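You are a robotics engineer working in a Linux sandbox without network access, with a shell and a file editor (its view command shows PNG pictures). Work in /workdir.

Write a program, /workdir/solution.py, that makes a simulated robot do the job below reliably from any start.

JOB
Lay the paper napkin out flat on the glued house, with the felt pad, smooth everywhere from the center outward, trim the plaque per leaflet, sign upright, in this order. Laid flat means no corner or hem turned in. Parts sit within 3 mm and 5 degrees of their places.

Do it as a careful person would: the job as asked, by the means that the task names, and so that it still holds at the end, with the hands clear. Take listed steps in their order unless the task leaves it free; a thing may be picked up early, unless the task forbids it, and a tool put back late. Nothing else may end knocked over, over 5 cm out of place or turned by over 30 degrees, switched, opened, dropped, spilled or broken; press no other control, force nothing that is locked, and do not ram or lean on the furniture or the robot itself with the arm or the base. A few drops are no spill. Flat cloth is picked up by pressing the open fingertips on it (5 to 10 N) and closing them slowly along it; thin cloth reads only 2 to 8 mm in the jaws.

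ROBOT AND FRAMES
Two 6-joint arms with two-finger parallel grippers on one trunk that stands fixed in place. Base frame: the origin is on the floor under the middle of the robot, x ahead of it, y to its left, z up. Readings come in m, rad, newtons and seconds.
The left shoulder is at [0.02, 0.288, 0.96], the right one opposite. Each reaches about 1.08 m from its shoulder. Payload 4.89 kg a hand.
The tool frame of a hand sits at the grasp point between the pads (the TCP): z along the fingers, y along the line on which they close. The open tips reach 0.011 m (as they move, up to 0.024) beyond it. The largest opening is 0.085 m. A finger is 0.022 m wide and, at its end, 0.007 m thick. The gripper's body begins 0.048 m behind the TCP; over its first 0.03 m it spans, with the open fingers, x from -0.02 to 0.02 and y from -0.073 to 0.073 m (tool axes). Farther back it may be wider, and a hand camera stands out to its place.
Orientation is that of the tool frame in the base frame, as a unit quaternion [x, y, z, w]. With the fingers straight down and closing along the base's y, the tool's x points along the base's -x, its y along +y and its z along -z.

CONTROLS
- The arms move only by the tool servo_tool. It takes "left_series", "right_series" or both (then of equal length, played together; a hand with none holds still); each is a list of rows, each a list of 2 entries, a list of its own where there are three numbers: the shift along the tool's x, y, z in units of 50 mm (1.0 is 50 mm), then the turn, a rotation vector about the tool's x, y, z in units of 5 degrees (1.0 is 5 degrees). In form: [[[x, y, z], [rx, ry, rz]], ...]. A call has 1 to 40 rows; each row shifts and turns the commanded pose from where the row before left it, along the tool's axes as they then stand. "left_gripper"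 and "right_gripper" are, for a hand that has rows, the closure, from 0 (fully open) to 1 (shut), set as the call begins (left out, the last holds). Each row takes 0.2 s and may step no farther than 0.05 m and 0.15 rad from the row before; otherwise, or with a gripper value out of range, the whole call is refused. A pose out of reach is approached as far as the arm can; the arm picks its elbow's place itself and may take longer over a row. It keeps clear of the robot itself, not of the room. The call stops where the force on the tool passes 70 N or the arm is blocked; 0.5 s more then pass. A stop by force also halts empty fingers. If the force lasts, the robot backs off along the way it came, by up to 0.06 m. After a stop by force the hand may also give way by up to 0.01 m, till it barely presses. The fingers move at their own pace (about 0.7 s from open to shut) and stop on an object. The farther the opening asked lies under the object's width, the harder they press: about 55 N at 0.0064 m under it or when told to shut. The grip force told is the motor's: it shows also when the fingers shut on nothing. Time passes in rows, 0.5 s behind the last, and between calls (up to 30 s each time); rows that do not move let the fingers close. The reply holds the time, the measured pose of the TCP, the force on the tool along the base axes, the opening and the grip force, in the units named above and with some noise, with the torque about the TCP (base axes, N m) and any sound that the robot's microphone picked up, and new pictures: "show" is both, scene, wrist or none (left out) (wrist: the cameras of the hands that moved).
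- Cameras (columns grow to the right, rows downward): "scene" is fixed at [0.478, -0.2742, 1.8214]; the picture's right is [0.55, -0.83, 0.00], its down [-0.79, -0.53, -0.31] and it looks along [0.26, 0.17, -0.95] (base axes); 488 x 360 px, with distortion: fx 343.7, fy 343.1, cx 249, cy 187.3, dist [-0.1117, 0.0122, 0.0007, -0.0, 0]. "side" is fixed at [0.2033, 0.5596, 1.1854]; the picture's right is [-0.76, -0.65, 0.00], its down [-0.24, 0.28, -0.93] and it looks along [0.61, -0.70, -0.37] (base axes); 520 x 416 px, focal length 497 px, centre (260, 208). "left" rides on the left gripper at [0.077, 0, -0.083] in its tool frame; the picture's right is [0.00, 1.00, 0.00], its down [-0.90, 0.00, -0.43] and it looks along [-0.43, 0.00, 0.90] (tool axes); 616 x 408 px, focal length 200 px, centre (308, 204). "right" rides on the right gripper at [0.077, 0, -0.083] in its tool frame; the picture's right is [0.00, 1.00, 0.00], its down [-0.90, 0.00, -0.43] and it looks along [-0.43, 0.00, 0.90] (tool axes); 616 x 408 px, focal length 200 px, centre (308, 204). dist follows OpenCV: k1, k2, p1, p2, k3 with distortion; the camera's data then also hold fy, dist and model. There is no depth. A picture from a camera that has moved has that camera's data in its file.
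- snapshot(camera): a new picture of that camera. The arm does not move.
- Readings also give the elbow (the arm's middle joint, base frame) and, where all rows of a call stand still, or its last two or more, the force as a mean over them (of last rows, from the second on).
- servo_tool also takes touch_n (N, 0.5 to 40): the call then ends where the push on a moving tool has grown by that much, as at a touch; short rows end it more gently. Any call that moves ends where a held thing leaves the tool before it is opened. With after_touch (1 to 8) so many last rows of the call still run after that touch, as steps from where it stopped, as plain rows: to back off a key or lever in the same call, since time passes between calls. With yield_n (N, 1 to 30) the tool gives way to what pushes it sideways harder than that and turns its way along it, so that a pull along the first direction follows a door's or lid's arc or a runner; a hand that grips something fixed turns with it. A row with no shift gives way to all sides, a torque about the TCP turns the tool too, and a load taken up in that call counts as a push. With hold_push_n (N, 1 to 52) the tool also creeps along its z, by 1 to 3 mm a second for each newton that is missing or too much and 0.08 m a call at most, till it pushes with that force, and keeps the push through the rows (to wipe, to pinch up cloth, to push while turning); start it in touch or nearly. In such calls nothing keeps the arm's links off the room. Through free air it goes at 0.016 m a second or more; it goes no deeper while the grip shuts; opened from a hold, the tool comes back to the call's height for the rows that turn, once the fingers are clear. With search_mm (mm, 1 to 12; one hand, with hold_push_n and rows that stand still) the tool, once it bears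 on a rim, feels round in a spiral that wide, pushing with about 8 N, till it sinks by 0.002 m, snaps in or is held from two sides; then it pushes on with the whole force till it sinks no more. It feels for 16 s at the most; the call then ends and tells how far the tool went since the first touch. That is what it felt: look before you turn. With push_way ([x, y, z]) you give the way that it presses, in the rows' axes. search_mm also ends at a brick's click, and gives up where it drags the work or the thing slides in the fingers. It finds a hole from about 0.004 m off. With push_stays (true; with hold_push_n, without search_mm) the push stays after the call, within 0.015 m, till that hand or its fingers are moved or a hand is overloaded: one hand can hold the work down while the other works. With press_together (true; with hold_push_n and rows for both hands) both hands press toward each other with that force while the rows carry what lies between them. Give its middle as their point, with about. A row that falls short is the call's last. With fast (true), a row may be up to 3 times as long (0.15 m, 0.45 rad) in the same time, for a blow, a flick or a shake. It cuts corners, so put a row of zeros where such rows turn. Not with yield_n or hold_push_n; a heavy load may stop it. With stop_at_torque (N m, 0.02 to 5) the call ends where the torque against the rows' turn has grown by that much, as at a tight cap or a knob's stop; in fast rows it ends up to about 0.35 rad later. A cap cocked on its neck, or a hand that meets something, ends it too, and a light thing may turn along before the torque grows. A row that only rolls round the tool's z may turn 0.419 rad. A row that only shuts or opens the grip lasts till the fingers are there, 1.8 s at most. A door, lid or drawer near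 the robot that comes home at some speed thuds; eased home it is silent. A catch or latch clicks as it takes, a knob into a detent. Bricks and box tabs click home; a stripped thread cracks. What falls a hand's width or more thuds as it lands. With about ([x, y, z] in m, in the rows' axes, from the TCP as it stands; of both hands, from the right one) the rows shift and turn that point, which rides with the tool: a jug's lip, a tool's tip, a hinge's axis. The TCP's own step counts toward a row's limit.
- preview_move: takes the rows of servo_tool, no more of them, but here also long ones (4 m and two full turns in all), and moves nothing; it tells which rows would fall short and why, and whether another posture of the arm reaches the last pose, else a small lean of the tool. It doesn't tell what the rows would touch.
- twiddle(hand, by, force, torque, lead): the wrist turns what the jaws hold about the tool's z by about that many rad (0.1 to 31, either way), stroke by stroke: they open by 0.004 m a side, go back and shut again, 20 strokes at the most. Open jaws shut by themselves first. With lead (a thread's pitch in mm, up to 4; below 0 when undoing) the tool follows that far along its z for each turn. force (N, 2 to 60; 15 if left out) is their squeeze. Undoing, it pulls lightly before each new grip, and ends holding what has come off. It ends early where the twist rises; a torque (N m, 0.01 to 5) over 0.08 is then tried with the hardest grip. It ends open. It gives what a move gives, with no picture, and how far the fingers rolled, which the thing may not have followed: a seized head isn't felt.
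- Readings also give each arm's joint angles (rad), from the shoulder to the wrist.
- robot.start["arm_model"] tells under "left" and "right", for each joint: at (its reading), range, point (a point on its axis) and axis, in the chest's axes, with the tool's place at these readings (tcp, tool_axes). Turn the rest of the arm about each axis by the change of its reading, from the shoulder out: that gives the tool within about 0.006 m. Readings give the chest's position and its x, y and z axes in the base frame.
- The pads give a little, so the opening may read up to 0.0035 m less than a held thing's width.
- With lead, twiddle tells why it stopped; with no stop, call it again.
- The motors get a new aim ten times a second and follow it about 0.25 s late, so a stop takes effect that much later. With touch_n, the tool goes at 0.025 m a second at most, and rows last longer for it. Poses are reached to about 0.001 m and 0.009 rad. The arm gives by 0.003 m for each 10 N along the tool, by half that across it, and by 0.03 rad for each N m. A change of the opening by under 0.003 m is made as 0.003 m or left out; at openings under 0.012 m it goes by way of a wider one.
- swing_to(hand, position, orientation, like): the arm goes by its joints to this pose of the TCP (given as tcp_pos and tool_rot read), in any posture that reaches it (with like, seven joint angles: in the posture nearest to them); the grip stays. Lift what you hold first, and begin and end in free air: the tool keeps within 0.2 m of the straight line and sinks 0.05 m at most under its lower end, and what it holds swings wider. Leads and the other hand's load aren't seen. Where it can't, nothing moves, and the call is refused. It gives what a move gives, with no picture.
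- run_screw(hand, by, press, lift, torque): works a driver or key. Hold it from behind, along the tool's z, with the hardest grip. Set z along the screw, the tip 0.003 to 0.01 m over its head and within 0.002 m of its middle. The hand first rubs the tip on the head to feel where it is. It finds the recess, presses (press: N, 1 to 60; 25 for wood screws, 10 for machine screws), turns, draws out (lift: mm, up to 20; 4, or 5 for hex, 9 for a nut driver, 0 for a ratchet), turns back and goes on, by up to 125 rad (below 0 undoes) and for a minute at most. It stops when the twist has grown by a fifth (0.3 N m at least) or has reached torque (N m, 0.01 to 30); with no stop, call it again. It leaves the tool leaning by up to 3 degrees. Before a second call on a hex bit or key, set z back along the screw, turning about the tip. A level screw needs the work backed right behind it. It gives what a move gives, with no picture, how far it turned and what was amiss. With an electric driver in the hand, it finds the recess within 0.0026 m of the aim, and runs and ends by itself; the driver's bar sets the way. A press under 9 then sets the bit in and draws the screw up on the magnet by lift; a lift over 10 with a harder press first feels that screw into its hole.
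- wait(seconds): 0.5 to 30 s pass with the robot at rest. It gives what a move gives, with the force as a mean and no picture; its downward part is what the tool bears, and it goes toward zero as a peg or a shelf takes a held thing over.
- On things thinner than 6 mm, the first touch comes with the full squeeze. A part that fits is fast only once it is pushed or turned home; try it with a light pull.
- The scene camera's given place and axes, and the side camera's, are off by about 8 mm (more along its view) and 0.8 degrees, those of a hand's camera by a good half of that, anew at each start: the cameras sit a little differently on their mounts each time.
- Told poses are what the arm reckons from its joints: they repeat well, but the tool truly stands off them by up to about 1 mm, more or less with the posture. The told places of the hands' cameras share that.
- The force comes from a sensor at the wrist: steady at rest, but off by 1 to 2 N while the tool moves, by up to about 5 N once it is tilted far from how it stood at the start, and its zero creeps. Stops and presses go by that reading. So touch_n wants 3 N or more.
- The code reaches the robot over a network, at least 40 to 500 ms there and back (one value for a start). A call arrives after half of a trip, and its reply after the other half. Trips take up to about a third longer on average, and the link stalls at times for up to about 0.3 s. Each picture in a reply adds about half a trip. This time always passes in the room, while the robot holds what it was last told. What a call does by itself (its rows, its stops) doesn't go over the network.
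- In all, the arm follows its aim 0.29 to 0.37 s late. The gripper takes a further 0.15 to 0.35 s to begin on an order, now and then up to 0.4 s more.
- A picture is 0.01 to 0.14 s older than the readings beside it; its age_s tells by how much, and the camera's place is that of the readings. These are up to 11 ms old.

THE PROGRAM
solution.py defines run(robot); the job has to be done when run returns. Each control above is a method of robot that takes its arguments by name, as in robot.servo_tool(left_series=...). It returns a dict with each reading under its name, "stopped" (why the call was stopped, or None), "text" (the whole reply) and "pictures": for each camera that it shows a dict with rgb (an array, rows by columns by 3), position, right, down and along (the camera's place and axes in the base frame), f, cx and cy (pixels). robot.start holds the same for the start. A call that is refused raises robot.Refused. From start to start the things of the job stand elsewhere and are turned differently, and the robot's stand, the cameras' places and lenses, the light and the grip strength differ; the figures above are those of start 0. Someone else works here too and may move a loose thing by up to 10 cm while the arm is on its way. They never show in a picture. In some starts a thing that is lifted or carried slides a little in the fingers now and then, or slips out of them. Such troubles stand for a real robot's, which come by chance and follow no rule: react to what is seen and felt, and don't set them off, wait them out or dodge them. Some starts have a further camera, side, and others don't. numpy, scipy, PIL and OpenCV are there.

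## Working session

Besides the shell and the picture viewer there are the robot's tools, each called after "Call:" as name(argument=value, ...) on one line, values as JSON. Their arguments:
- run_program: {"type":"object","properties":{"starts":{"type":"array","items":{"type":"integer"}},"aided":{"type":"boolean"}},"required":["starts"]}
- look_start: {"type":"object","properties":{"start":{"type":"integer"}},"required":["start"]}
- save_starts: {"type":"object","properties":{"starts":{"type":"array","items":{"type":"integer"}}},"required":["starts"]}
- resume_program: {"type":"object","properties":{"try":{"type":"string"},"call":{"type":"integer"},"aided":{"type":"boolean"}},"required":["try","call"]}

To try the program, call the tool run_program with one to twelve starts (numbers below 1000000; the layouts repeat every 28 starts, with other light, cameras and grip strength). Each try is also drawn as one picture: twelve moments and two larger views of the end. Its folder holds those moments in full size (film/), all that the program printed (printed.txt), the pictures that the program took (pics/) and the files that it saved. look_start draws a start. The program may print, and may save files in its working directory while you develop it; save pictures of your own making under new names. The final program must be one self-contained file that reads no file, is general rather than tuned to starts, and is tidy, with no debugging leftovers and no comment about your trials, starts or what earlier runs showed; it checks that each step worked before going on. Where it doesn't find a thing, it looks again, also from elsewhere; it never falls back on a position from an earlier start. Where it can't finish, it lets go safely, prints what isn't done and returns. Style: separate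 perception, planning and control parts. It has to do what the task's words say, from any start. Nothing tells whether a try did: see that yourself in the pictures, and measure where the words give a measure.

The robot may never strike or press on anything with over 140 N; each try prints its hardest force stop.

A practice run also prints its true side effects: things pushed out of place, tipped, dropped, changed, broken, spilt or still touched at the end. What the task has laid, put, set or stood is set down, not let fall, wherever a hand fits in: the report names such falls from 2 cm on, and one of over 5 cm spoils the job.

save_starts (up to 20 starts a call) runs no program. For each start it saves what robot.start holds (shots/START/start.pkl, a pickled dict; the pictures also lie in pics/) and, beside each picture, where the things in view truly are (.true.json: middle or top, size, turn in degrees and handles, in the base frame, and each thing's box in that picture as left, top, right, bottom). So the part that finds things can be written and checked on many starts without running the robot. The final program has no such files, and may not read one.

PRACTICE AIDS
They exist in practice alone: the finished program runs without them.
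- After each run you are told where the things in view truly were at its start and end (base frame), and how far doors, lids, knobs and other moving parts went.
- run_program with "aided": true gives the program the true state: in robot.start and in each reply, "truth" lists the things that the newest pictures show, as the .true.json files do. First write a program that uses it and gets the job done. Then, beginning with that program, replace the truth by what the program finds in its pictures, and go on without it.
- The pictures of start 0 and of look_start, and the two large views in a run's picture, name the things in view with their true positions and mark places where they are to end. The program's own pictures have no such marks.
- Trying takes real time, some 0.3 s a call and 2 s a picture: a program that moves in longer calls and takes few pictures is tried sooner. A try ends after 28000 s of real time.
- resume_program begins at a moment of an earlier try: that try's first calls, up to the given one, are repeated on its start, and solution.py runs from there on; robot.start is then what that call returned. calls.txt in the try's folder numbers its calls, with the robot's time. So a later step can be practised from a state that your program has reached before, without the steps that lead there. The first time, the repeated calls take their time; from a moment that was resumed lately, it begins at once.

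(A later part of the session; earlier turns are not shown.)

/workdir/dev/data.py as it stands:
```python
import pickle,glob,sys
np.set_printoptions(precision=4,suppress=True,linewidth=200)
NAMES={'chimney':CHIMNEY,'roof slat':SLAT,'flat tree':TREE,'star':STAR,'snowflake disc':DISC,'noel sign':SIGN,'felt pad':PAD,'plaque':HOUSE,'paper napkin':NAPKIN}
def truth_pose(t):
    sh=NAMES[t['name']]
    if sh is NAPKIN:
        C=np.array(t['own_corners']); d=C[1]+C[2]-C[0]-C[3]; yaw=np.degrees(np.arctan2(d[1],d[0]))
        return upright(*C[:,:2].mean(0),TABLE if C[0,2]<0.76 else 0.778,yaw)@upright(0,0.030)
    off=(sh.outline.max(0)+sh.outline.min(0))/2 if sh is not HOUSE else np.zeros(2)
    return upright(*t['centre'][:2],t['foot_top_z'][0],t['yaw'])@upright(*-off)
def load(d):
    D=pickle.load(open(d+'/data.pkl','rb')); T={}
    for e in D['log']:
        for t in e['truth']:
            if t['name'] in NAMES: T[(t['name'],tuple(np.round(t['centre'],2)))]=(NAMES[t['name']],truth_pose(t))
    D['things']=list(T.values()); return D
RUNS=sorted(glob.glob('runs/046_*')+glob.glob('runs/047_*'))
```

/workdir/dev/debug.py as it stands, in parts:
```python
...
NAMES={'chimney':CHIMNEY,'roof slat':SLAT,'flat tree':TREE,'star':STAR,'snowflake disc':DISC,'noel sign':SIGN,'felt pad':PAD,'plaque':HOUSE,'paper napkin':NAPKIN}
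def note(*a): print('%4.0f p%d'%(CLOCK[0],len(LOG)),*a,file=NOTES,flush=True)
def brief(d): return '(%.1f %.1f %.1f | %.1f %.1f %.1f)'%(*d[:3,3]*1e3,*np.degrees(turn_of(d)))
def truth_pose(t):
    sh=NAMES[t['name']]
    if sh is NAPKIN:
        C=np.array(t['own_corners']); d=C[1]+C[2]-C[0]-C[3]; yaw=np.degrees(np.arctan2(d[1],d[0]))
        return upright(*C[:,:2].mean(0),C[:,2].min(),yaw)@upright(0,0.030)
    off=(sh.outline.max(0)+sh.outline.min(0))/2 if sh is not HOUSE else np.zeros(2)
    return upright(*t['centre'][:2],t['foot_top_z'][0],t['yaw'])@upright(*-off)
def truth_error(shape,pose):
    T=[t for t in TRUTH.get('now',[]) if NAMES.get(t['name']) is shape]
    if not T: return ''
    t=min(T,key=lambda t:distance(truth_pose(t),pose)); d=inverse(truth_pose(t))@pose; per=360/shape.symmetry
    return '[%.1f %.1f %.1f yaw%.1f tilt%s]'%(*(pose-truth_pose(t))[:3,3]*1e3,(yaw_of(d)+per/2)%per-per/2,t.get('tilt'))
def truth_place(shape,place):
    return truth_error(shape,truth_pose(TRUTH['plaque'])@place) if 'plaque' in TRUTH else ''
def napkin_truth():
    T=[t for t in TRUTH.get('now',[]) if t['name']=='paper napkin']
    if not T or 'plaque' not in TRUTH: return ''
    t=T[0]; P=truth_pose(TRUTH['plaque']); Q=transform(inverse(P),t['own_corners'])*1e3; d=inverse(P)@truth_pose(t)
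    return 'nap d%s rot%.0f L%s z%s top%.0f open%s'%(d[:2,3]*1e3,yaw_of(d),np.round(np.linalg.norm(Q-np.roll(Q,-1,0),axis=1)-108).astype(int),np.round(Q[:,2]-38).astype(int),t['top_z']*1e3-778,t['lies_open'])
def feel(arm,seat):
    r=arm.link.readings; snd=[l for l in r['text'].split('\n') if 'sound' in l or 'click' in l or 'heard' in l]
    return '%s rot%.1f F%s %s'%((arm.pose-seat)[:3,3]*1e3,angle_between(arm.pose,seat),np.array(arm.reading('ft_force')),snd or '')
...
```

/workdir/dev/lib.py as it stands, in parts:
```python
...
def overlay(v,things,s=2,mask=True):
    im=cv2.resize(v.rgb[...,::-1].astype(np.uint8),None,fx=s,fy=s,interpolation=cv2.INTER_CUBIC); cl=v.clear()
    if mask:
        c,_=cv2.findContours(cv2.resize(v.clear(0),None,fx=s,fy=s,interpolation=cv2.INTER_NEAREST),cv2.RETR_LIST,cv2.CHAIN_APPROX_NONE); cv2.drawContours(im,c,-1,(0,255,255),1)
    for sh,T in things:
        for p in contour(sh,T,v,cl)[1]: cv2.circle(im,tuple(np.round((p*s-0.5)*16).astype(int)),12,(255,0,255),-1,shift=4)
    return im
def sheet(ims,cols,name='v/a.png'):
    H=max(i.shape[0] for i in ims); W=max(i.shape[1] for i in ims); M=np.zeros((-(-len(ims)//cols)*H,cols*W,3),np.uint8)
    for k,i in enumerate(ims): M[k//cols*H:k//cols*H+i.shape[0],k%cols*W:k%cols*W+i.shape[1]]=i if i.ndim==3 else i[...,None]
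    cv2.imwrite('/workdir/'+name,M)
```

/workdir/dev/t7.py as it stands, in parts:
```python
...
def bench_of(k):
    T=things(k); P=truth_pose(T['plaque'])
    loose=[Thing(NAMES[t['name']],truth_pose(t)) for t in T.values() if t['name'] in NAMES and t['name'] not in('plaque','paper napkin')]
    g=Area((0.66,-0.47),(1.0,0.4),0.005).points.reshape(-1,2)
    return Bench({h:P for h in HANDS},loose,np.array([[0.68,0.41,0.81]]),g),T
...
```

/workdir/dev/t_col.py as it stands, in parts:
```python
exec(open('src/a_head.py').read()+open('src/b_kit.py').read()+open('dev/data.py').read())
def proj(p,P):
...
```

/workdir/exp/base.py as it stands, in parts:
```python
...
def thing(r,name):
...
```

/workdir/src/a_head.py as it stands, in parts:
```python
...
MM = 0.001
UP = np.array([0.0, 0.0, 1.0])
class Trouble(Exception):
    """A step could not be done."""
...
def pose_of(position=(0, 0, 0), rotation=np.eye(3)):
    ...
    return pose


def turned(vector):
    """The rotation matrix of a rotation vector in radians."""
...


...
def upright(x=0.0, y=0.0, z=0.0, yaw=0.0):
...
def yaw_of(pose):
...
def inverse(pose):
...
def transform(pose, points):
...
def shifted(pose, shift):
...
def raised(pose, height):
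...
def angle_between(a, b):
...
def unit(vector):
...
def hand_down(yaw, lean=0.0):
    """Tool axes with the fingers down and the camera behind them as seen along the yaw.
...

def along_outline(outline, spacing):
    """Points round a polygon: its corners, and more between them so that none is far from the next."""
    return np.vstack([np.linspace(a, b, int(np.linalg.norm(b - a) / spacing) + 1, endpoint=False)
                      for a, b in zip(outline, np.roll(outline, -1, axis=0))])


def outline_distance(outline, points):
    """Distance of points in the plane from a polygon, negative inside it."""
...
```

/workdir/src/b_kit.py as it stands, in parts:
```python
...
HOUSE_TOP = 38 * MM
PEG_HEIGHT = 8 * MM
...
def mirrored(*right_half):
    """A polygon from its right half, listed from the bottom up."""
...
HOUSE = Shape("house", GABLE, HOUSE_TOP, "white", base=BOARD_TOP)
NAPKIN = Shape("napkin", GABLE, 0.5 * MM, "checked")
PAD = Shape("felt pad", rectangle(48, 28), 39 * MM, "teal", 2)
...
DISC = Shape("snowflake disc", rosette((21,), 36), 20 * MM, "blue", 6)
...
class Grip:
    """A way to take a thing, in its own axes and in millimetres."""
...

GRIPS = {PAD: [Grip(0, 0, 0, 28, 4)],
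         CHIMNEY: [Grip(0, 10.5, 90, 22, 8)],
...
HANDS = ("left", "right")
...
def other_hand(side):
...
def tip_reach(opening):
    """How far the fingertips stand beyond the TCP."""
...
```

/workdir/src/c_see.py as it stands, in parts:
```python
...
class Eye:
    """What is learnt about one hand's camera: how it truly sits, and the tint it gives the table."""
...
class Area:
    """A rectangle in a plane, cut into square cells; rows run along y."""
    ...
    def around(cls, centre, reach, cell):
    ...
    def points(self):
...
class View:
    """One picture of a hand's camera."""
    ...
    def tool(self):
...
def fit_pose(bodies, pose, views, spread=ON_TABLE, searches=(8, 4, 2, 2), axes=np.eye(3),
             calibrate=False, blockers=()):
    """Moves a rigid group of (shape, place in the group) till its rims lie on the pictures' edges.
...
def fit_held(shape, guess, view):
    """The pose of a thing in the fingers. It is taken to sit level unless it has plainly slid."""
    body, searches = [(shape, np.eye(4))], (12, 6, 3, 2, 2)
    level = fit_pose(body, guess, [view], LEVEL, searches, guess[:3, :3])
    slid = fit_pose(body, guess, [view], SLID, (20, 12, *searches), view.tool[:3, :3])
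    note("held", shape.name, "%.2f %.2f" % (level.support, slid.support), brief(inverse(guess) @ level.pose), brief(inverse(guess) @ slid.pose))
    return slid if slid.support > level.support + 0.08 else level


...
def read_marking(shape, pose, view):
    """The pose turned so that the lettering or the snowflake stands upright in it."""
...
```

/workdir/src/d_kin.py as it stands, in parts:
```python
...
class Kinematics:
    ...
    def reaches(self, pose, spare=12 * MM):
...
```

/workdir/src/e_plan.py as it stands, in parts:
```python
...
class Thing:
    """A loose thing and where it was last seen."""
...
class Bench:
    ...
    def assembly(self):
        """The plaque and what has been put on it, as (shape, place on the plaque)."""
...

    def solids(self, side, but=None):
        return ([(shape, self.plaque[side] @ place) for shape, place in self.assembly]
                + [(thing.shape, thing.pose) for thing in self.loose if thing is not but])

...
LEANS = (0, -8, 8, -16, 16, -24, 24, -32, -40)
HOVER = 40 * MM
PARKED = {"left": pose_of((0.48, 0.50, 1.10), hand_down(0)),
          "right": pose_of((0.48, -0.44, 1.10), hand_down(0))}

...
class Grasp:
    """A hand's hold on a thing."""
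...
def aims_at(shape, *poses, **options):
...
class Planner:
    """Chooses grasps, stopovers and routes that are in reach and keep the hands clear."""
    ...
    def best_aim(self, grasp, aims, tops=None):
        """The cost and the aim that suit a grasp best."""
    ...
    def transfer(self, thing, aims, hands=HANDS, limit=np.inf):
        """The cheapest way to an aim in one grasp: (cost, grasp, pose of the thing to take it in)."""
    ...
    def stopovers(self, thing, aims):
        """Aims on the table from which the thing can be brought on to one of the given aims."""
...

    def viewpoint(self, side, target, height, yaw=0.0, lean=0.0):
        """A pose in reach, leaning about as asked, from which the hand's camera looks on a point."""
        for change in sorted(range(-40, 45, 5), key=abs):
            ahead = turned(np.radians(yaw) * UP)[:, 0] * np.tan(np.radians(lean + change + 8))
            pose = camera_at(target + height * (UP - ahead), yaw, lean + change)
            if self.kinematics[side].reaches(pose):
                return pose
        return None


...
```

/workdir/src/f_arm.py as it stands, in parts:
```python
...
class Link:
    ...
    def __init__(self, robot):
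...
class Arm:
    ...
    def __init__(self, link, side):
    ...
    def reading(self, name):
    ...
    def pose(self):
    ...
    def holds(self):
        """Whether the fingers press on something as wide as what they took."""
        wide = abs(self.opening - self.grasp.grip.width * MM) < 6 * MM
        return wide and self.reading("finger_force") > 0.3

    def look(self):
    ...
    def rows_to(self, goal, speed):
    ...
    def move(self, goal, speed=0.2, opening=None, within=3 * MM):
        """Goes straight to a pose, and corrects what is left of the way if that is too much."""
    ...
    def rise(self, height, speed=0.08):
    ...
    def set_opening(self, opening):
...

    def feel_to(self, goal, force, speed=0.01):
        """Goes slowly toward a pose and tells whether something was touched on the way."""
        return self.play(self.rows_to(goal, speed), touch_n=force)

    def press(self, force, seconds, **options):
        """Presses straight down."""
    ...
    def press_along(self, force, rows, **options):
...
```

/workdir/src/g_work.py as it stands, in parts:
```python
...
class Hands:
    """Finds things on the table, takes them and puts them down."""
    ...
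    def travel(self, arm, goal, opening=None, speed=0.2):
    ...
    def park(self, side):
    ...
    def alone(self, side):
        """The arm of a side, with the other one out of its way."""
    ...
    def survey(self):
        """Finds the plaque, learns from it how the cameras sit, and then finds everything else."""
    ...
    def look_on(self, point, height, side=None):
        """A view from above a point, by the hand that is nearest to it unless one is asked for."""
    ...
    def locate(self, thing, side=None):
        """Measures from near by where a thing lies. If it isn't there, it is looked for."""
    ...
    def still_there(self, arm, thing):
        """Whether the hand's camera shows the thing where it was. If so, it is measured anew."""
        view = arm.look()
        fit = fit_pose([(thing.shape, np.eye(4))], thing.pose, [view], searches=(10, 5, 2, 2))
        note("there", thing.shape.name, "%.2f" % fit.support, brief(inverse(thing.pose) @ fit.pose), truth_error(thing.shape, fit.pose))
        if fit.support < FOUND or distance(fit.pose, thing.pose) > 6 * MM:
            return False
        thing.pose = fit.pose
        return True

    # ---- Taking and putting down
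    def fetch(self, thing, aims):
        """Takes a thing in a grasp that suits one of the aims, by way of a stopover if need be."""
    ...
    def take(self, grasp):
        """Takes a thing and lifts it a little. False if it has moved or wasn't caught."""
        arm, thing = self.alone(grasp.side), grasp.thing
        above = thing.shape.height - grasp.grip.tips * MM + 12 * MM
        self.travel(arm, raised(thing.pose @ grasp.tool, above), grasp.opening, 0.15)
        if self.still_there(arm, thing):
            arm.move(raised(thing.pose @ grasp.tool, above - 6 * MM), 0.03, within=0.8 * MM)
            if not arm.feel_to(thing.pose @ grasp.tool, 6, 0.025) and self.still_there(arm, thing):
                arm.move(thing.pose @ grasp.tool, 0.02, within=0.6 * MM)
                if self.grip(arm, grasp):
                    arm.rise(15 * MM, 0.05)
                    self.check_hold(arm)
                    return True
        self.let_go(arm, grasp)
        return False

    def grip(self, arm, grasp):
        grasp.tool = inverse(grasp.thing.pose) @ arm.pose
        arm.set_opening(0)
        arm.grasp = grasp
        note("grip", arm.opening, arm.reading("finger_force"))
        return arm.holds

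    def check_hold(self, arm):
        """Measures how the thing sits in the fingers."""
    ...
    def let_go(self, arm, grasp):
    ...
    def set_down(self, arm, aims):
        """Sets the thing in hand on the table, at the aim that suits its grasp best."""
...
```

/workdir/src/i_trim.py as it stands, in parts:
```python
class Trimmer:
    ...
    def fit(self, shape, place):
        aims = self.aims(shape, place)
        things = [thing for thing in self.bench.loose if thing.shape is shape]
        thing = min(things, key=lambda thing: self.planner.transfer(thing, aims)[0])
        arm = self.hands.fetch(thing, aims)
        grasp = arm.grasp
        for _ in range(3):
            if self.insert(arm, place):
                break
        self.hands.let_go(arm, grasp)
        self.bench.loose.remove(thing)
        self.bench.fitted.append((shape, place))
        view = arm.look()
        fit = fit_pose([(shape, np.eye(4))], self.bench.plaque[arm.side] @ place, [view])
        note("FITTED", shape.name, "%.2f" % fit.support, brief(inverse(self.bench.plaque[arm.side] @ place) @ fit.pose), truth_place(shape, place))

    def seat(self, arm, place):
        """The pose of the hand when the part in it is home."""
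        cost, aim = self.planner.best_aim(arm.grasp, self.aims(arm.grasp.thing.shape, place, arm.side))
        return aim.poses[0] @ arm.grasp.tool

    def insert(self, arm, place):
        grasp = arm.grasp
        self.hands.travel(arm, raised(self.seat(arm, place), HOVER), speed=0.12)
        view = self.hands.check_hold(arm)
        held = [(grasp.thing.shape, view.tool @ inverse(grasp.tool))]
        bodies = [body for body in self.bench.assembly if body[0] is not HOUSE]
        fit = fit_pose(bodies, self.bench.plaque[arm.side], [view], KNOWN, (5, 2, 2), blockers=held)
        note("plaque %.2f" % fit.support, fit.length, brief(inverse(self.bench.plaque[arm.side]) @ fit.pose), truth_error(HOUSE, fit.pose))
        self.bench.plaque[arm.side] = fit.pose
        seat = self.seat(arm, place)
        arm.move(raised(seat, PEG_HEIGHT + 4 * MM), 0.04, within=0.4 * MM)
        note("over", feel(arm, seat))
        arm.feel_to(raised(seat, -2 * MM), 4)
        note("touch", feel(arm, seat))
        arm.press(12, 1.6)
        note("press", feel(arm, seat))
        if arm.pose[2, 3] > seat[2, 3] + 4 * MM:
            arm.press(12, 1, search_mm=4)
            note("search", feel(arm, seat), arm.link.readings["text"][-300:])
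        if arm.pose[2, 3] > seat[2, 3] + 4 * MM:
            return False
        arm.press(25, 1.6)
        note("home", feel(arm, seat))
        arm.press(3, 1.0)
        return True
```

View /workdir/runs/048_start3/film.png

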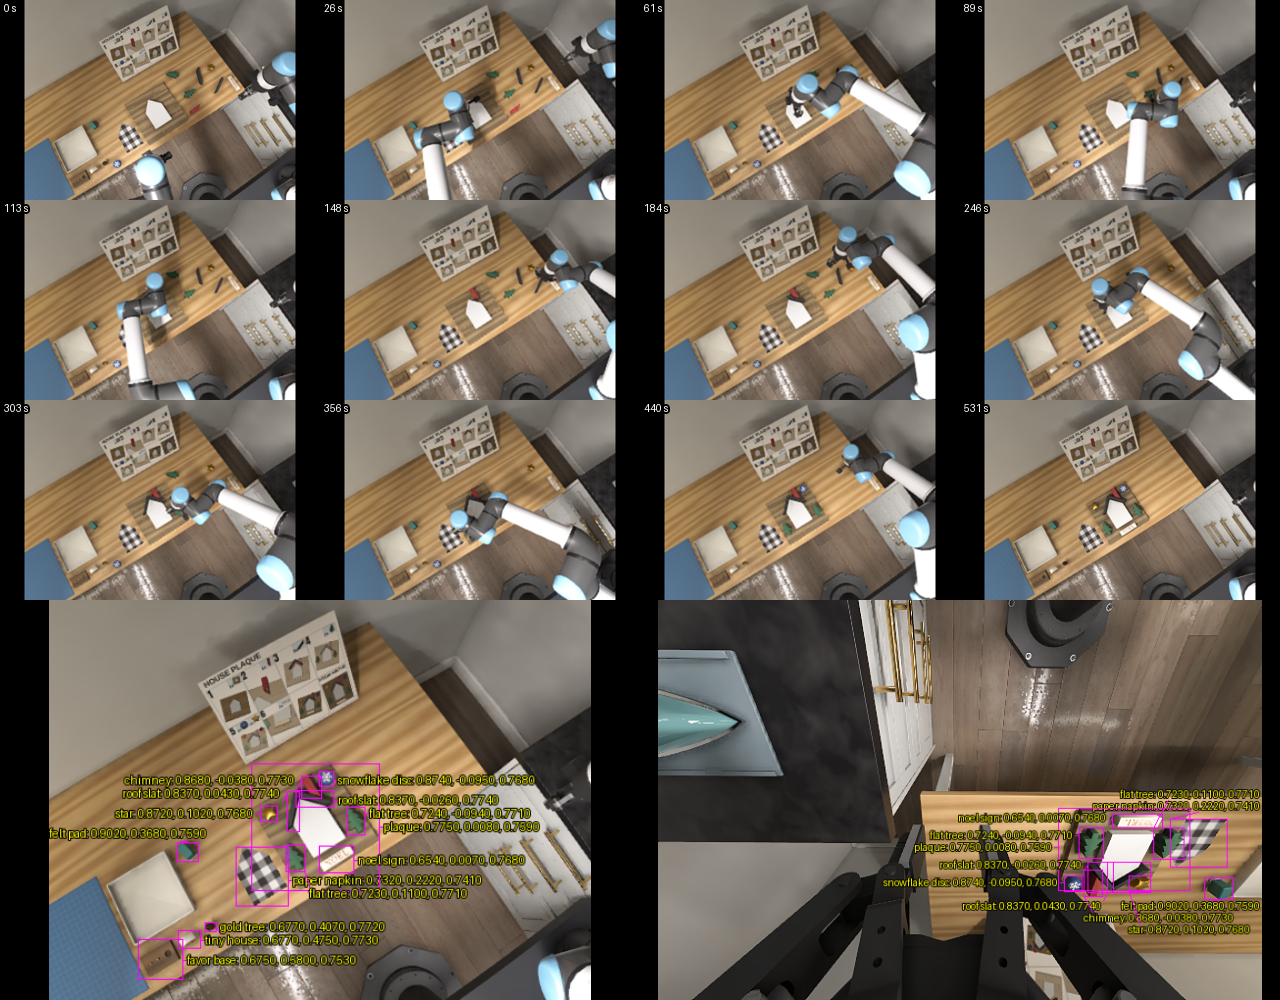

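```bash
cd /workdir && cat >> dev/lib.py <<'E'
SHAPES={s.name:s for s in NAMES.values()}
def logviews(d):
    V=[]
    for e in pickle.load(open(glob.glob('/workdir/runs/'+d)[0]+'/log.pkl','rb')):
        v=View.__new__(View); t=e['told']
        View.__init__(v,dict(rgb=cv2.imdecode(e['rgb'],1),position=t[:3,3],right=t[:3,0],down=t[:3,1],along=t[:3,2],f=e['f'],cx=e['c'][0],cy=e['c'][1]),Eye(**e['eye']),e['opening'])
        v.side=e['side']; v.truth=e['truth']; v.held=e['held']; V.append(v)
    return V
E
cat > dev/show.py <<'E'
exec(open('/workdir/dev/lib.py').read())
V=logviews(sys.argv[1]); ims=[]
for p in map(int,sys.argv[3:]):
    v=V[p-1]; th=[(SHAPES[v.held[0]],v.tool@inverse(v.held[1]))] if v.held else []
    im=overlay(v,th,1,False); cv2.putText(im,'p%d'%p,(5,20),0,0.6,(0,255,0),2); ims.append(im)
sheet(ims,int(sys.argv[2]))
E
python3 dev/show.py '048*' 3 27 28 33 40 52 64
```

```text
(no output)
```

View /workdir/v/a.png

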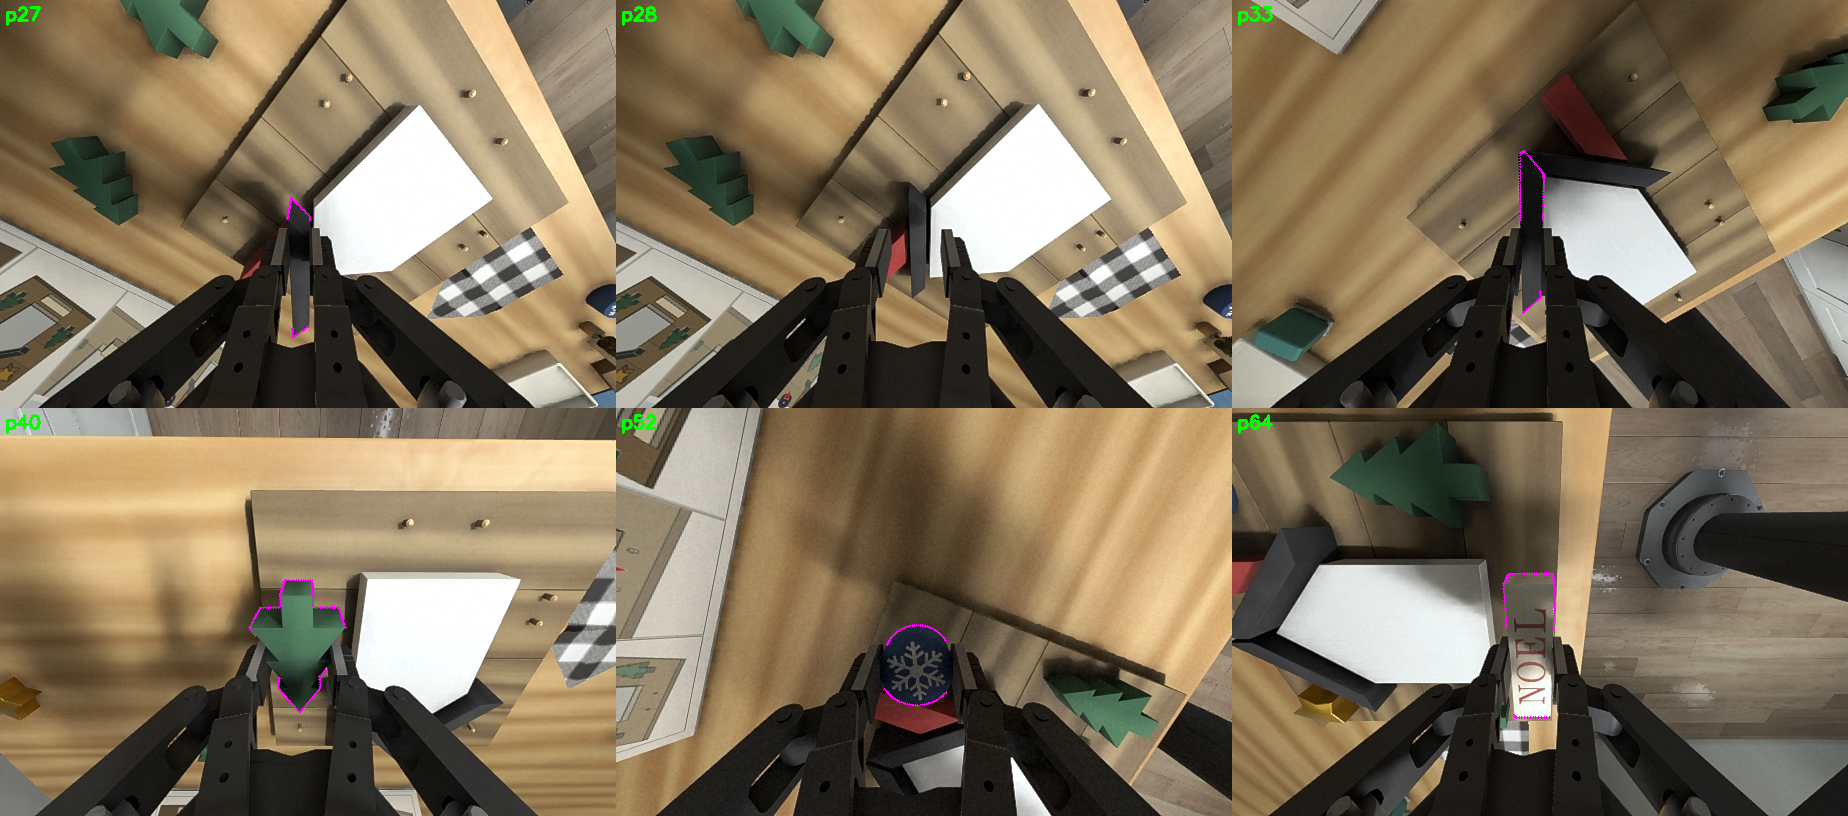

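```bash
cd /workdir && python3 - <<'E'
def sub(f,a,b):
    s=open(f).read(); assert a in s,(f,a); open(f,'w').write(s.replace(a,b))
sub('src/b_kit.py',"GRIPS = {PAD:","PINCH = Grip(0, -70, 90, 1.6, 0)\nGRIPS = {PAD:")
sub('src/f_arm.py','''        wide = abs(self.opening - self.grasp.grip.width * MM) < 6 * MM
        return wide and self.reading("finger_force") > 0.3
''','''        width = self.grasp.grip.width * MM
        wide = max(width - 8 * MM, width / 2) < self.opening < width + 6 * MM
        return wide and self.reading("finger_force") > 0.3
''')
sub('src/g_work.py','''            arm.move(raised(thing.pose @ grasp.tool, above - 6 * MM), 0.03, within=0.8 * MM)
            if not arm.feel_to(thing.pose @ grasp.tool, 6, 0.025) and self.still_there(arm, thing):
                arm.move(thing.pose @ grasp.tool, 0.02, within=0.6 * MM)
                if self.grip(arm, grasp):
                    arm.rise(15 * MM, 0.05)
                    self.check_hold(arm)
                    return True
''','''            arm.move(raised(thing.pose @ grasp.tool, above - 6 * MM), 0.03)
            down = not arm.feel_to(thing.pose @ grasp.tool, 6, 0.025)
            if down and self.still_there(arm, thing) and self.grip(arm, grasp):
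                arm.rise(15 * MM, 0.05)
                self.check_hold(arm)
                return True
''')
sub('src/g_work.py','''        grasp.tool = inverse(grasp.thing.pose) @ arm.pose
        arm.set_opening(0)
        arm.grasp = grasp
''','''        if grasp.thing.shape is PAD:
            arm.close_gently(grasp.grip.width * MM)
        else:
            arm.set_opening(0)
        grasp.tool = inverse(grasp.thing.pose) @ arm.pose
        arm.grasp = grasp
''')
sub('src/f_arm.py','''    def feel_to(''','''    def close_gently(self, width):
        """Shuts the fingers on a thing of that width with a few newtons."""
        asked = width - 1.1 * MM
        for _ in range(5):
            self.set_opening(asked)
            squeeze = self.reading("finger_force")
            note("gentle", "%.2f" % (asked / MM), self.opening, squeeze)
            if 1.0 < squeeze < 6.0:
                return
            self.set_opening(asked + 6 * MM)
            asked += 0.15 * MM * np.sign(squeeze - 3.0)

    def feel_to(''')
sub('src/g_work.py','''        thing.pose = fit.pose
        return True
''','''        thing.pose = read_marking(DISC, fit.pose, view) if thing.shape is DISC else fit.pose
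        return True

    def follow_plaque(self, side=None):
        """Measures the plaque anew from above it, for it slides easily. Gives the view."""
        view = self.look_on(self.bench.plaque["left"][:3, 3] + HOUSE_TOP * UP, 0.21, side)
        side = next(side for side, arm in self.arms.items() if arm.eye is view.eye)
        fit = fit_pose(self.bench.assembly, self.bench.plaque[side], [view], searches=(14, 8, 4, 2, 2))
        note("follow", side, "%.2f" % fit.support, brief(inverse(self.bench.plaque[side]) @ fit.pose), truth_error(HOUSE, fit.pose), napkin_truth())
        self.bench.move_plaque(fit.pose @ inverse(self.bench.plaque[side]))
        return view
''')
sub('src/c_see.py','''    return slid if slid.support > level.support + 0.08 else level
''','''    fit = slid if slid.support > level.support + 0.08 else level
    return replace(fit, pose=read_marking(DISC, fit.pose, view)) if shape is DISC else fit
''')
sub('src/e_plan.py','''    def solids(self''','''    def move_plaque(self, motion):
        self.plaque = {side: motion @ pose for side, pose in self.plaque.items()}

    def solids(self''')
sub('src/e_plan.py','''    def viewpoint(self''','''    def way_in(self, shape, place):
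        """A small shift on the plaque that keeps a part clear of its neighbours while it is lowered."""
        rims = np.vstack([transform(pose, other.top) for other, pose in self.bench.assembly[1:]])
        rims = transform(inverse(place), rims)[:, :2]
        rims = rims[outline_distance(shape.outline, rims) < 12 * MM]

        def room(shift):
            apart = outline_distance(shape.outline, rims - shift @ place[:2, :2])
            return np.append(apart, 7 * MM).min() - 0.2 * np.linalg.norm(shift)
        shift = max(Area.around(np.zeros(2), 4 * MM, 2 * MM).points.reshape(-1, 2), key=room)
        return upright(*shift)

    def pinch(self, napkin):
        """The grasp for the napkin, and the pose of the hand that lays it on the house."""
        options = []
        for side, flip, lean in itertools.product(HANDS, (0, 180), (0, 4, 8, 12, 16)):
            arm, tips = self.kinematics[side], upright(PINCH.x * MM, PINCH.y * MM)
            above = pose_of(tip_reach(GATHER) * UP, hand_down(PINCH.yaw + flip))
            down = self.bench.plaque[side] @ raised(tips, HOUSE_TOP)
            down[:3, :3] = leaning(down[:2, 3] - arm.shoulder[:2], lean) @ down[:3, :3]
            poses = [napkin.pose @ tips @ above, down @ above]
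            if all(arm.reaches(raised(pose, height), 8 * MM) for pose in poses for height in (0, 0.1)):
                cost = lean + flip / 180 + 2 * (side == "right")
                options.append((cost, Grasp(side, napkin, PINCH, tips @ above, GATHER, cost), poses[1]))
        if not options:
            raise Trouble("the napkin or the house is out of reach")
        return min(options, key=lambda option: option[0])[1:]

    def viewpoint(self''')
sub('src/e_plan.py',"HOVER = 40 * MM\n","HOVER = 40 * MM\nGATHER = 19 * MM  # the width of napkin that a pinch gathers\n")
sub('src/a_head.py','''def along_outline''','''def leaning(direction, angle):
    """The rotation that swings what points down toward a level direction."""
    return turned(np.radians(angle) * unit(np.cross([*direction[:2], 0], UP)))


def along_outline''')
s=open('src/e_plan.py').read()
s+='''class Smoothing:
    """Where the pad goes on the house. Each hand rubs the half on its side while the other holds."""
    CENTRE = np.array([0, -12]) * MM
    RIM = mirrored((44, -74), (44, 20), (0, 69))

    def __init__(self, bench):
        self.bench = bench
        self.yaw = 90 * round(-yaw_of(bench.plaque["left"]) / 90)
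        self.leftward = upright(yaw=self.yaw)[:2, 1]

    def toward(self, side):
        return self.leftward if side == "left" else -self.leftward

    def pad_at(self, side, spot):
        return self.bench.plaque[side] @ upright(*spot, HOUSE_TOP + NAPKIN.height, self.yaw)

    def dabs(self):
        """Spots in rings round the centre that pat the whole napkin down, the innermost first."""
        ends = along_outline(self.RIM, 50 * MM) - self.CENTRE
        spots = [0 * ends[0], *(share * end for share in (0.5, 0.88) for end in ends)]
        return self.CENTRE + sorted(spots, key=np.linalg.norm)

    def strokes(self, side):
        """The ends of a hand's strokes from the centre, those straight away from the holder first."""
        outward, ends = self.toward(side), along_outline(self.RIM, 30 * MM) - self.CENTRE
        ends = ends[ends @ outward > -12 * MM]
        ends += np.maximum(8 * MM - ends @ outward, 0)[:, None] * outward
        return self.CENTRE + sorted(ends, key=lambda end: -unit(end) @ outward)

    def aims(self, side, spots):
        poses = [self.pad_at(side, spot) for spot in (self.CENTRE, *spots)]
        return aims_at(PAD, *poses, hands=(side,))

    def holding(self, side):
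        """The pose of a hand that lies low on its own side, its spread fingertips on the napkin."""
        outward = self.toward(side)
        spot = np.array([0, -20 * MM]) + outward * (43 * MM if abs(outward[0]) > 0.5 else 46 * MM)
        axes = hand_down(np.degrees(np.arctan2(outward[1], outward[0])), -62)
        tips = axes @ [-11 * MM, 0, tip_reach(SPREAD)]
        return self.bench.plaque[side] @ pose_of([*spot, HOUSE_TOP] - tips, axes)


'''
s=s.replace("HOVER = 40 * MM\n","HOVER = 40 * MM\nSPREAD = 68 * MM  # of the fingers that hold the napkin down\n")
open('src/e_plan.py','w').write(s)
sub('src/i_trim.py',open('src/i_trim.py').read().split("        self.hands.let_go(arm, grasp)\n")[1],'''        self.bench.loose.remove(thing)
        self.bench.fitted.append((shape, place))
        view = self.hands.follow_plaque(arm.side)
        fit = fit_pose([(shape, np.eye(4))], self.bench.plaque[arm.side] @ place, [view], searches=(4, 2, 2))
        note("FITTED", shape.name, "%.2f" % fit.support, brief(inverse(self.bench.plaque[arm.side] @ place) @ fit.pose), truth_place(shape, place))

    def seat(self, arm, place):
        """The pose of the hand when the part in it is home."""
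        cost, aim = self.planner.best_aim(arm.grasp, self.aims(arm.grasp.thing.shape, place, arm.side))
        return aim.poses[0] @ arm.grasp.tool

    def insert(self, arm, place):
        grasp = arm.grasp
        beside = self.planner.way_in(grasp.thing.shape, place) @ place
        self.hands.travel(arm, raised(self.seat(arm, beside), HOVER), speed=0.12)
        self.hands.check_hold(arm)
        seat = self.seat(arm, place)
        arm.move(raised(self.seat(arm, beside), HOVER - 4 * MM), 0.03, within=1 * MM)
        if arm.feel_to(raised(self.seat(arm, beside), PEG_HEIGHT + 5 * MM), 4, 0.02):
            note("bump", feel(arm, seat))
            return False
        arm.move(raised(seat, PEG_HEIGHT + 4 * MM), 0.02, within=0.5 * MM)
        over = feel(arm, seat)
        arm.feel_to(seat, 4)
        touch = feel(arm, seat)
        arm.press(12, 1.6)
        note("over", over, "touch", touch, "press", feel(arm, seat))
        if arm.pose[2, 3] > seat[2, 3] + 4 * MM:
            arm.press(12, 1, search_mm=4)
            note("search", feel(arm, seat))
        if arm.pose[2, 3] > seat[2, 3] + 4 * MM:
            return False
        arm.press(3, 1.0)
        return True


''')
E
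cat > src/h_paper.py <<'E'
class Paperer:
    """Lays the napkin on the house and smooths it."""

    def __init__(self, hands):
        self.hands, self.bench, self.planner = hands, hands.bench, hands.planner
        self.napkin = self.bench.the(NAPKIN)
        self.pad = self.bench.the(PAD)

    def lay(self):
        for _ in range(4):
            self.hands.locate(self.napkin, "left")
            grasp, down = self.planner.pinch(self.napkin)
            arm = self.hands.alone(grasp.side)
            if self.pinch_up(arm, grasp):
                break
        else:
            raise Trouble("the napkin could not be picked up")
        arm.rise(0.116, 0.1)
        note("lifted", arm.opening, arm.look() and napkin_truth())
        arm.move(raised(down, arm.pose[2, 3] - down[2, 3]), 0.1)
        note("over", arm.opening, arm.look() and napkin_truth())
        arm.move(raised(down, 10 * MM), 0.05, within=0.7 * MM)
        note("low", arm.opening, arm.look() and napkin_truth())
        arm.feel_to(raised(down, -10 * MM), 3)
        arm.press(4, 0.6)
        arm.grasp = None
        for opening in (GATHER / 2, GATHER):
            arm.press(4, 0.6, opening=opening)
        arm.rise(48 * MM, 0.05)
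        self.bench.loose.remove(self.napkin)
        self.hands.follow_plaque(arm.side)

    def pinch_up(self, arm, grasp):
        """Gathers a fold of the napkin between the fingertips; tells whether they have it."""
        self.hands.travel(arm, raised(self.napkin.pose @ grasp.tool, 45 * MM), GATHER, 0.15)
        for height in (9 * MM, 6 * MM):
            if not self.hands.still_there(arm, self.napkin):
                return False
            arm.move(raised(self.napkin.pose @ grasp.tool, height), 0.05, within=0.7 * MM)
        arm.feel_to(raised(self.napkin.pose @ grasp.tool, -10 * MM), 3)
        arm.press(5, 1.2)
        for opening in (GATHER * 2 / 3, GATHER / 3, 0):
            arm.press(5, 0.6, opening=opening)
        arm.grasp = grasp
        note("pinch", arm.side, arm.opening, feel(arm, self.napkin.pose @ grasp.tool))
        if not arm.holds:
            self.hands.let_go(arm, grasp)
        return arm.grasp is not None

    def smooth(self):
        plan = Smoothing(self.bench)
        arm = self.hands.fetch(self.pad, plan.aims("left", [*plan.strokes("left"), *plan.dabs()]))
        self.home = self.pad.pose
        self.pat_down(arm, plan)
        self.rub_half(arm, plan)
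        aims = plan.aims("right", plan.strokes("right"))
        self.hands.set_down(arm, self.planner.stopovers(self.pad, aims))
        self.hands.follow_plaque(arm.side)
        arm = self.hands.fetch(self.pad, aims)
        self.rub_half(arm, plan)
        aims = aims_at(PAD, self.home)
        if self.planner.best_aim(arm.grasp, aims)[0] > 3:
            self.hands.set_down(arm, self.planner.stopovers(self.pad, aims))
            arm = self.hands.fetch(self.pad, aims)
        self.hands.set_down(arm, aims)
        self.hands.follow_plaque(arm.side)

    def hand_at(self, arm, plan, spot):
        """The pose of the hand when the pad in it rests on a spot of the house."""
        poses = [plan.pad_at(arm.side, spot) @ turn @ arm.grasp.tool for turn in PAD.turns]
        return min(poses, key=lambda pose: angle_between(pose, arm.pose))

    def bring_over(self, arm, plan, spots):
        aim = self.planner.best_aim(arm.grasp, plan.aims(arm.side, spots))[1]
        self.hands.travel(arm, raised(aim.poses[0] @ arm.grasp.tool, HOVER), speed=0.12)
        self.hands.check_hold(arm)

    def pat_down(self, arm, plan):
        self.bring_over(arm, plan, plan.dabs())
        for spot in plan.dabs():
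            down = self.hand_at(arm, plan, spot)
            arm.move(raised(down, 25 * MM), 0.1)
            arm.move(raised(down, 2 * MM), 0.06)
            arm.press(8, 1.2)
            note("dab", spot / MM, feel(arm, down), arm.reading("finger_force"))
            arm.rise(25 * MM)
        note("patted", arm.look() and napkin_truth())

    def rub_half(self, arm, plan):
        holder, ends = self.hands.arms[other_hand(arm.side)], plan.strokes(arm.side)
        self.bring_over(arm, plan, ends)
        aside = raised(self.hand_at(arm, plan, plan.CENTRE + 0.08 * plan.toward(arm.side)), HOVER)
        arm.move(aside, 0.1)
        hold = plan.holding(holder.side)
        self.hands.travel(holder, raised(hold, HOVER), SPREAD, 0.15)
        holder.move(raised(hold, 7 * MM), 0.05, within=1 * MM)
        holder.feel_to(raised(hold, -10 * MM), 4)
        holder.press(6, 1.0, push_stays=True)
        note("hold", feel(holder, hold), holder.look() and napkin_truth())
        for end in ends:
            down = self.hand_at(arm, plan, plan.CENTRE)
            arm.move(raised(down, 15 * MM), 0.1)
            arm.move(raised(down, 2 * MM), 0.05)
            arm.press(4, 1.0)
            way = self.hand_at(arm, plan, end) - down
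            arm.press_along(4, arm.rows_to(shifted(arm.pose, way[:3, 3]), 0.022))
            state = feel(arm, self.hand_at(arm, plan, end))
            arm.rise(15 * MM)
            note("stroke", end / MM, state, arm.reading("finger_force"), np.array(holder.reading("ft_force")), holder.look() and napkin_truth())
        arm.move(aside, 0.1)
        holder.rise(HOVER, 0.05)
        self.hands.park(holder.side)


E
python3 - <<'E'
s=open('/workdir/src/e_plan.py').read()
s=s.replace("    def move_plaque(","""    def the(self, shape):
        return next(thing for thing in self.loose if thing.shape is shape)

    def move_plaque(""")
open('/workdir/src/e_plan.py','w').write(s)
E
cat > dev/run_paper.py <<'E'
def run(robot):
    hands=Hands(robot); hands.survey()
    p=Paperer(hands); p.lay(); p.smooth()
    for side in HANDS: hands.park(side)
E
cat > dev/t9.py <<'E'
exec(open('dev/t7.py').read().split("if __name__")[0])
for k in range(28):
    B,T=bench_of(k); pl=Planner(B,K); t=time.time()
    g,d=pl.pinch(Thing(NAPKIN,truth_pose(T['paper napkin']))); out='pinch %s %.0f'%(g.side,g.cost)
    sm=Smoothing(B); pad=B.the(PAD)
    L=sm.aims('left',[*sm.strokes('left'),*sm.dabs()]); c,g,p=pl.transfer(pad,L); out+=' L %.1f'%c
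    st=pl.stopovers(pad,L); out+=' (%.1f)'%pl.transfer(pad,st)[0]
    st=pl.stopovers(pad,sm.aims('right',sm.strokes('right'))); out+=' R %.1f'%min([a.cost for a in st],default=99)
    if g: out+=' put %.1f'%pl.best_aim(g,st)[0]
    print(k,out,[K[h].reaches(sm.holding(h)) for h in HANDS],'%.1fs'%(time.time()-t))
    if k in(0,2): print((sm.strokes('left')*1e3).round().tolist(),(sm.strokes('right')*1e3).round().tolist(),len(sm.dabs()))
E
python3 dev/t9.py
```

```text
0 pinch left 0 L 2.4 (2.4) R 0.0 put 0.0 [np.True_, np.True_] 3.9s
[[-44.0, -3.0], [-44.0, -27.0], [-44.0, 20.0], [-44.0, -50.0], [-44.0, -74.0], [-29.0, 36.0], [-15.0, -74.0], [-15.0, 53.0], [-8.0, 69.0]] [[44.0, -3.0], [44.0, -27.0], [44.0, 20.0], [44.0, -50.0], [44.0, -74.0], [29.0, 36.0], [15.0, -74.0], [15.0, 53.0], [8.0, 69.0]] 21
1 pinch left 0 L 0.7 (0.7) R 0.6 put 0.6 [np.True_, np.True_] 2.2s
2 pinch right 2 L 2.5 (2.5) R 1.6 put 1.6 [np.True_, np.True_] 4.5s
[[0.0, 69.0], [15.0, 53.0], [-15.0, 53.0], [29.0, 36.0], [-29.0, 36.0], [44.0, 20.0], [-44.0, 20.0], [44.0, -3.0], [-44.0, -3.0]] [[-15.0, -74.0], [15.0, -74.0], [44.0, -74.0], [-44.0, -74.0], [-44.0, -50.0], [44.0, -50.0], [-44.0, -27.0], [44.0, -27.0], [44.0, -20.0], [-44.0, -20.0]] 21
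3 pinch left 0 L 0.0 (0.0) R 0.0 put 0.0 [np.True_, np.True_] 1.5s
4 pinch left 0 L 0.7 (0.7) R 0.7 put 0.7 [np.True_, np.True_] 3.0s
5 pinch left 0 L 0.0 (0.0) R 0.0 put 0.0 [np.True_, np.True_] 1.2s
6 pinch left 0 L 0.0 (0.0) R 0.7 put 0.7 [np.True_, np.True_] 1.4s
7 pinch right 2 L 5.1 (5.1) R 0.0 put 0.0 [np.True_, np.True_] 5.0s
8 pinch left 0 L 0.0 (0.0) R 0.0 put 0.0 [np.True_, np.True_] 1.3s
9 pinch left 0 L 1.7 (1.7) R 1.3 put 1.3 [np.True_, np.True_] 4.6s
10 pinch right 10 L 1.7 (1.7) R 0.7 put 0.7 [np.True_, np.True_] 3.0s
11 pinch left 0 L 0.6 (0.6) R 0.0 put 0.0 [np.True_, np.True_] 2.1s
12 pinch left 0 L 0.0 (0.0) R 0.0 put 0.0 [np.True_, np.True_] 1.5s
13 pinch left 0 L 0.0 (0.0) R 0.0 put 0.0 [np.True_, np.True_] 1.6s
14 pinch left 0 L 1.3 (1.3) R 1.7 put 1.7 [np.True_, np.True_] 3.2s
15 pinch left 0 L inf (2.4) R 1.7 [np.True_, np.True_] 4.3s
16 pinch left 0 L 0.0 (0.0) R 0.7 put 0.7 [np.True_, np.True_] 2.1s
17 pinch left 0 L 0.0 (0.0) R 0.0 put 0.0 [np.True_, np.True_] 1.7s
18 pinch left 0 L 0.0 (0.0) R 0.0 put 0.0 [np.True_, np.True_] 1.5s
19 pinch left 0 L 0.7 (0.7) R 0.7 put 0.7 [np.True_, np.True_] 2.2s
20 pinch left 0 L 0.7 (0.7) R 0.7 put 0.7 [np.True_, np.True_] 2.3s
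21 pinch left 4 L 0.7 (0.7) R 0.5 put 0.5 [np.True_, np.True_] 2.3s
22 pinch left 0 L 0.0 (0.0) R 0.0 put 0.0 [np.True_, np.True_] 1.6s
23 pinch left 0 L 0.0 (0.0) R 0.7 put 0.7 [np.True_, np.True_] 1.6s
24 pinch left 0 L 0.4 (0.4) R 0.0 put 0.0 [np.True_, np.True_] 2.0s
25 pinch left 0 L 2.4 (2.4) R 1.7 put 1.7 [np.True_, np.True_] 5.0s
26 pinch left 0 L 0.7 (0.7) R 0.7 put 0.7 [np.True_, np.True_] 2.2s
27 pinch left 0 L 0.7 (0.7) R 0.0 put 0.0 [np.True_, np.True_] 2.0s
```

```bash
cd /workdir && cat src/[a-y]_*.py dev/run_paper.py dev/debug.py > solution.py && python3 -c "import ast;ast.parse(open('solution.py').read())"
```

```text
(no output)
```

Call:
run_program(starts=[5], aided=true)

```text
start 5: the program crashed; ended at 365 s after 226 calls; force stops 1, the hardest at 70 N; side effects: ply is still touched; picture: runs/049_start5/film.png
truly, at the start (base frame, m): paper napkin middle [0.732, 0.222, 0.741], its own corners [[0.664, 0.276, 0.74], [0.664, 0.168, 0.74], [0.772, 0.168, 0.74], [0.773, 0.276, 0.741]], 100% lying open; glued house top [0.753, 0.012, 0.778], turned -92.0 degrees; felt pad middle [0.85, 0.346, 0.759], turned 143.0 degrees; plaque middle [0.765, 0.012, 0.759], turned -92.0 degrees; roof slat middle [0.633, -0.208, 0.756], turned -87.0 degrees; roof slat middle [0.778, -0.456, 0.756], turned -169.0 degrees; chimney middle [0.709, -0.346, 0.755], turned -44.0 degrees; flat tree middle [0.773, -0.193, 0.753], turned -178.0 degrees; flat tree middle [0.883, -0.365, 0.753], turned 95.0 degrees; star middle [0.885, -0.197, 0.75], turned -171.0 degrees; snowflake disc middle [0.726, 0.334, 0.75], turned 167.0 degrees; noel sign middle [0.692, -0.2, 0.75], turned -87.0 degrees; gold tree middle [0.677, 0.407, 0.772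], turned 180.0 degrees; tiny house middle [0.677, 0.475, 0.773], turned -84.0 degrees
truly, at the end (base frame, m): paper napkin middle [0.788, 0.026, 0.781], its own corners [[0.826, 0.087, 0.787], [0.739, 0.077, 0.783], [0.773, -0.007, 0.785], [0.823, 0.007, 0.792]], 61% lying open; glued house top [0.756, 0.017, 0.778], turned -92.0 degrees; felt pad middle [0.699, 0.058, 0.798], turned 178.0 degrees; plaque middle [0.768, 0.017, 0.759], turned -92.0 degrees; roof slat middle [0.633, -0.208, 0.756], turned -87.0 degrees; roof slat middle [0.778, -0.456, 0.756], turned -169.0 degrees; chimney middle [0.709, -0.346, 0.755], turned -44.0 degrees; flat tree middle [0.773, -0.193, 0.753], turned -178.0 degrees; flat tree middle [0.883, -0.365, 0.753], turned 95.0 degrees; star middle [0.885, -0.197, 0.75], turned -171.0 degrees; snowflake disc middle [0.726, 0.334, 0.75], turned 167.0 degrees; noel sign middle [0.692, -0.2, 0.75], turned -87.0 degrees; gold tree middle [0.677, 0.407, 0.772], turned 180.0 degrees; leaflet middle [1.11, -0.057, 0.873], turned -77.0 degrees; tiny house middle [0.677, 0.475, 0.773], turned -84.0 degrees
Traceback (most recent call last):
  File "solution.py", line 1573, in run
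    try: _run(Spy(robot))
         ~~~~^^^^^^^^^^^^
  File "solution.py", line 1522, in run
    p=Paperer(hands); p.lay(); p.smooth()
                               ~~~~~~~~^^
  File "solution.py", line 1405, in smooth
    self.rub_half(arm, plan)
    ~~~~~~~~~~~~~^^^^^^^^^^^
  File "solution.py", line 1456, in rub_half
    arm.press_along(4, arm.rows_to(shifted(arm.pose, way[:3, 3]), 0.022))
    ~~~~~~~~~~~~~~~^^^^^^^^^^^^^^^^^^^^^^^^^^^^^^^^^^^^^^^^^^^^^^^^^^^^^^
  File "solution.py", line 1139, in press_along
    self.play(rows, hold_push_n=force, push_way=list(-self.pose[2, :3]), **options)
    ~~~~~~~~~^^^^^^^^^^^^^^^^^^^^^^^^^^^^^^^^^^^^^^^^^^^^^^^^^^^^^^^^^^^^^^^^^^^^^^
  File "solution.py", line 1097, in play
    raise Trouble(f"the {self.side} arm was stopped: {stopped}")
<run_path>.Trouble: the left arm was stopped: stopped in row 18 (left hand): the force on the tool passed its limit at 70 N (the readings are from after the stop); the commanded pose is now the measured one
```

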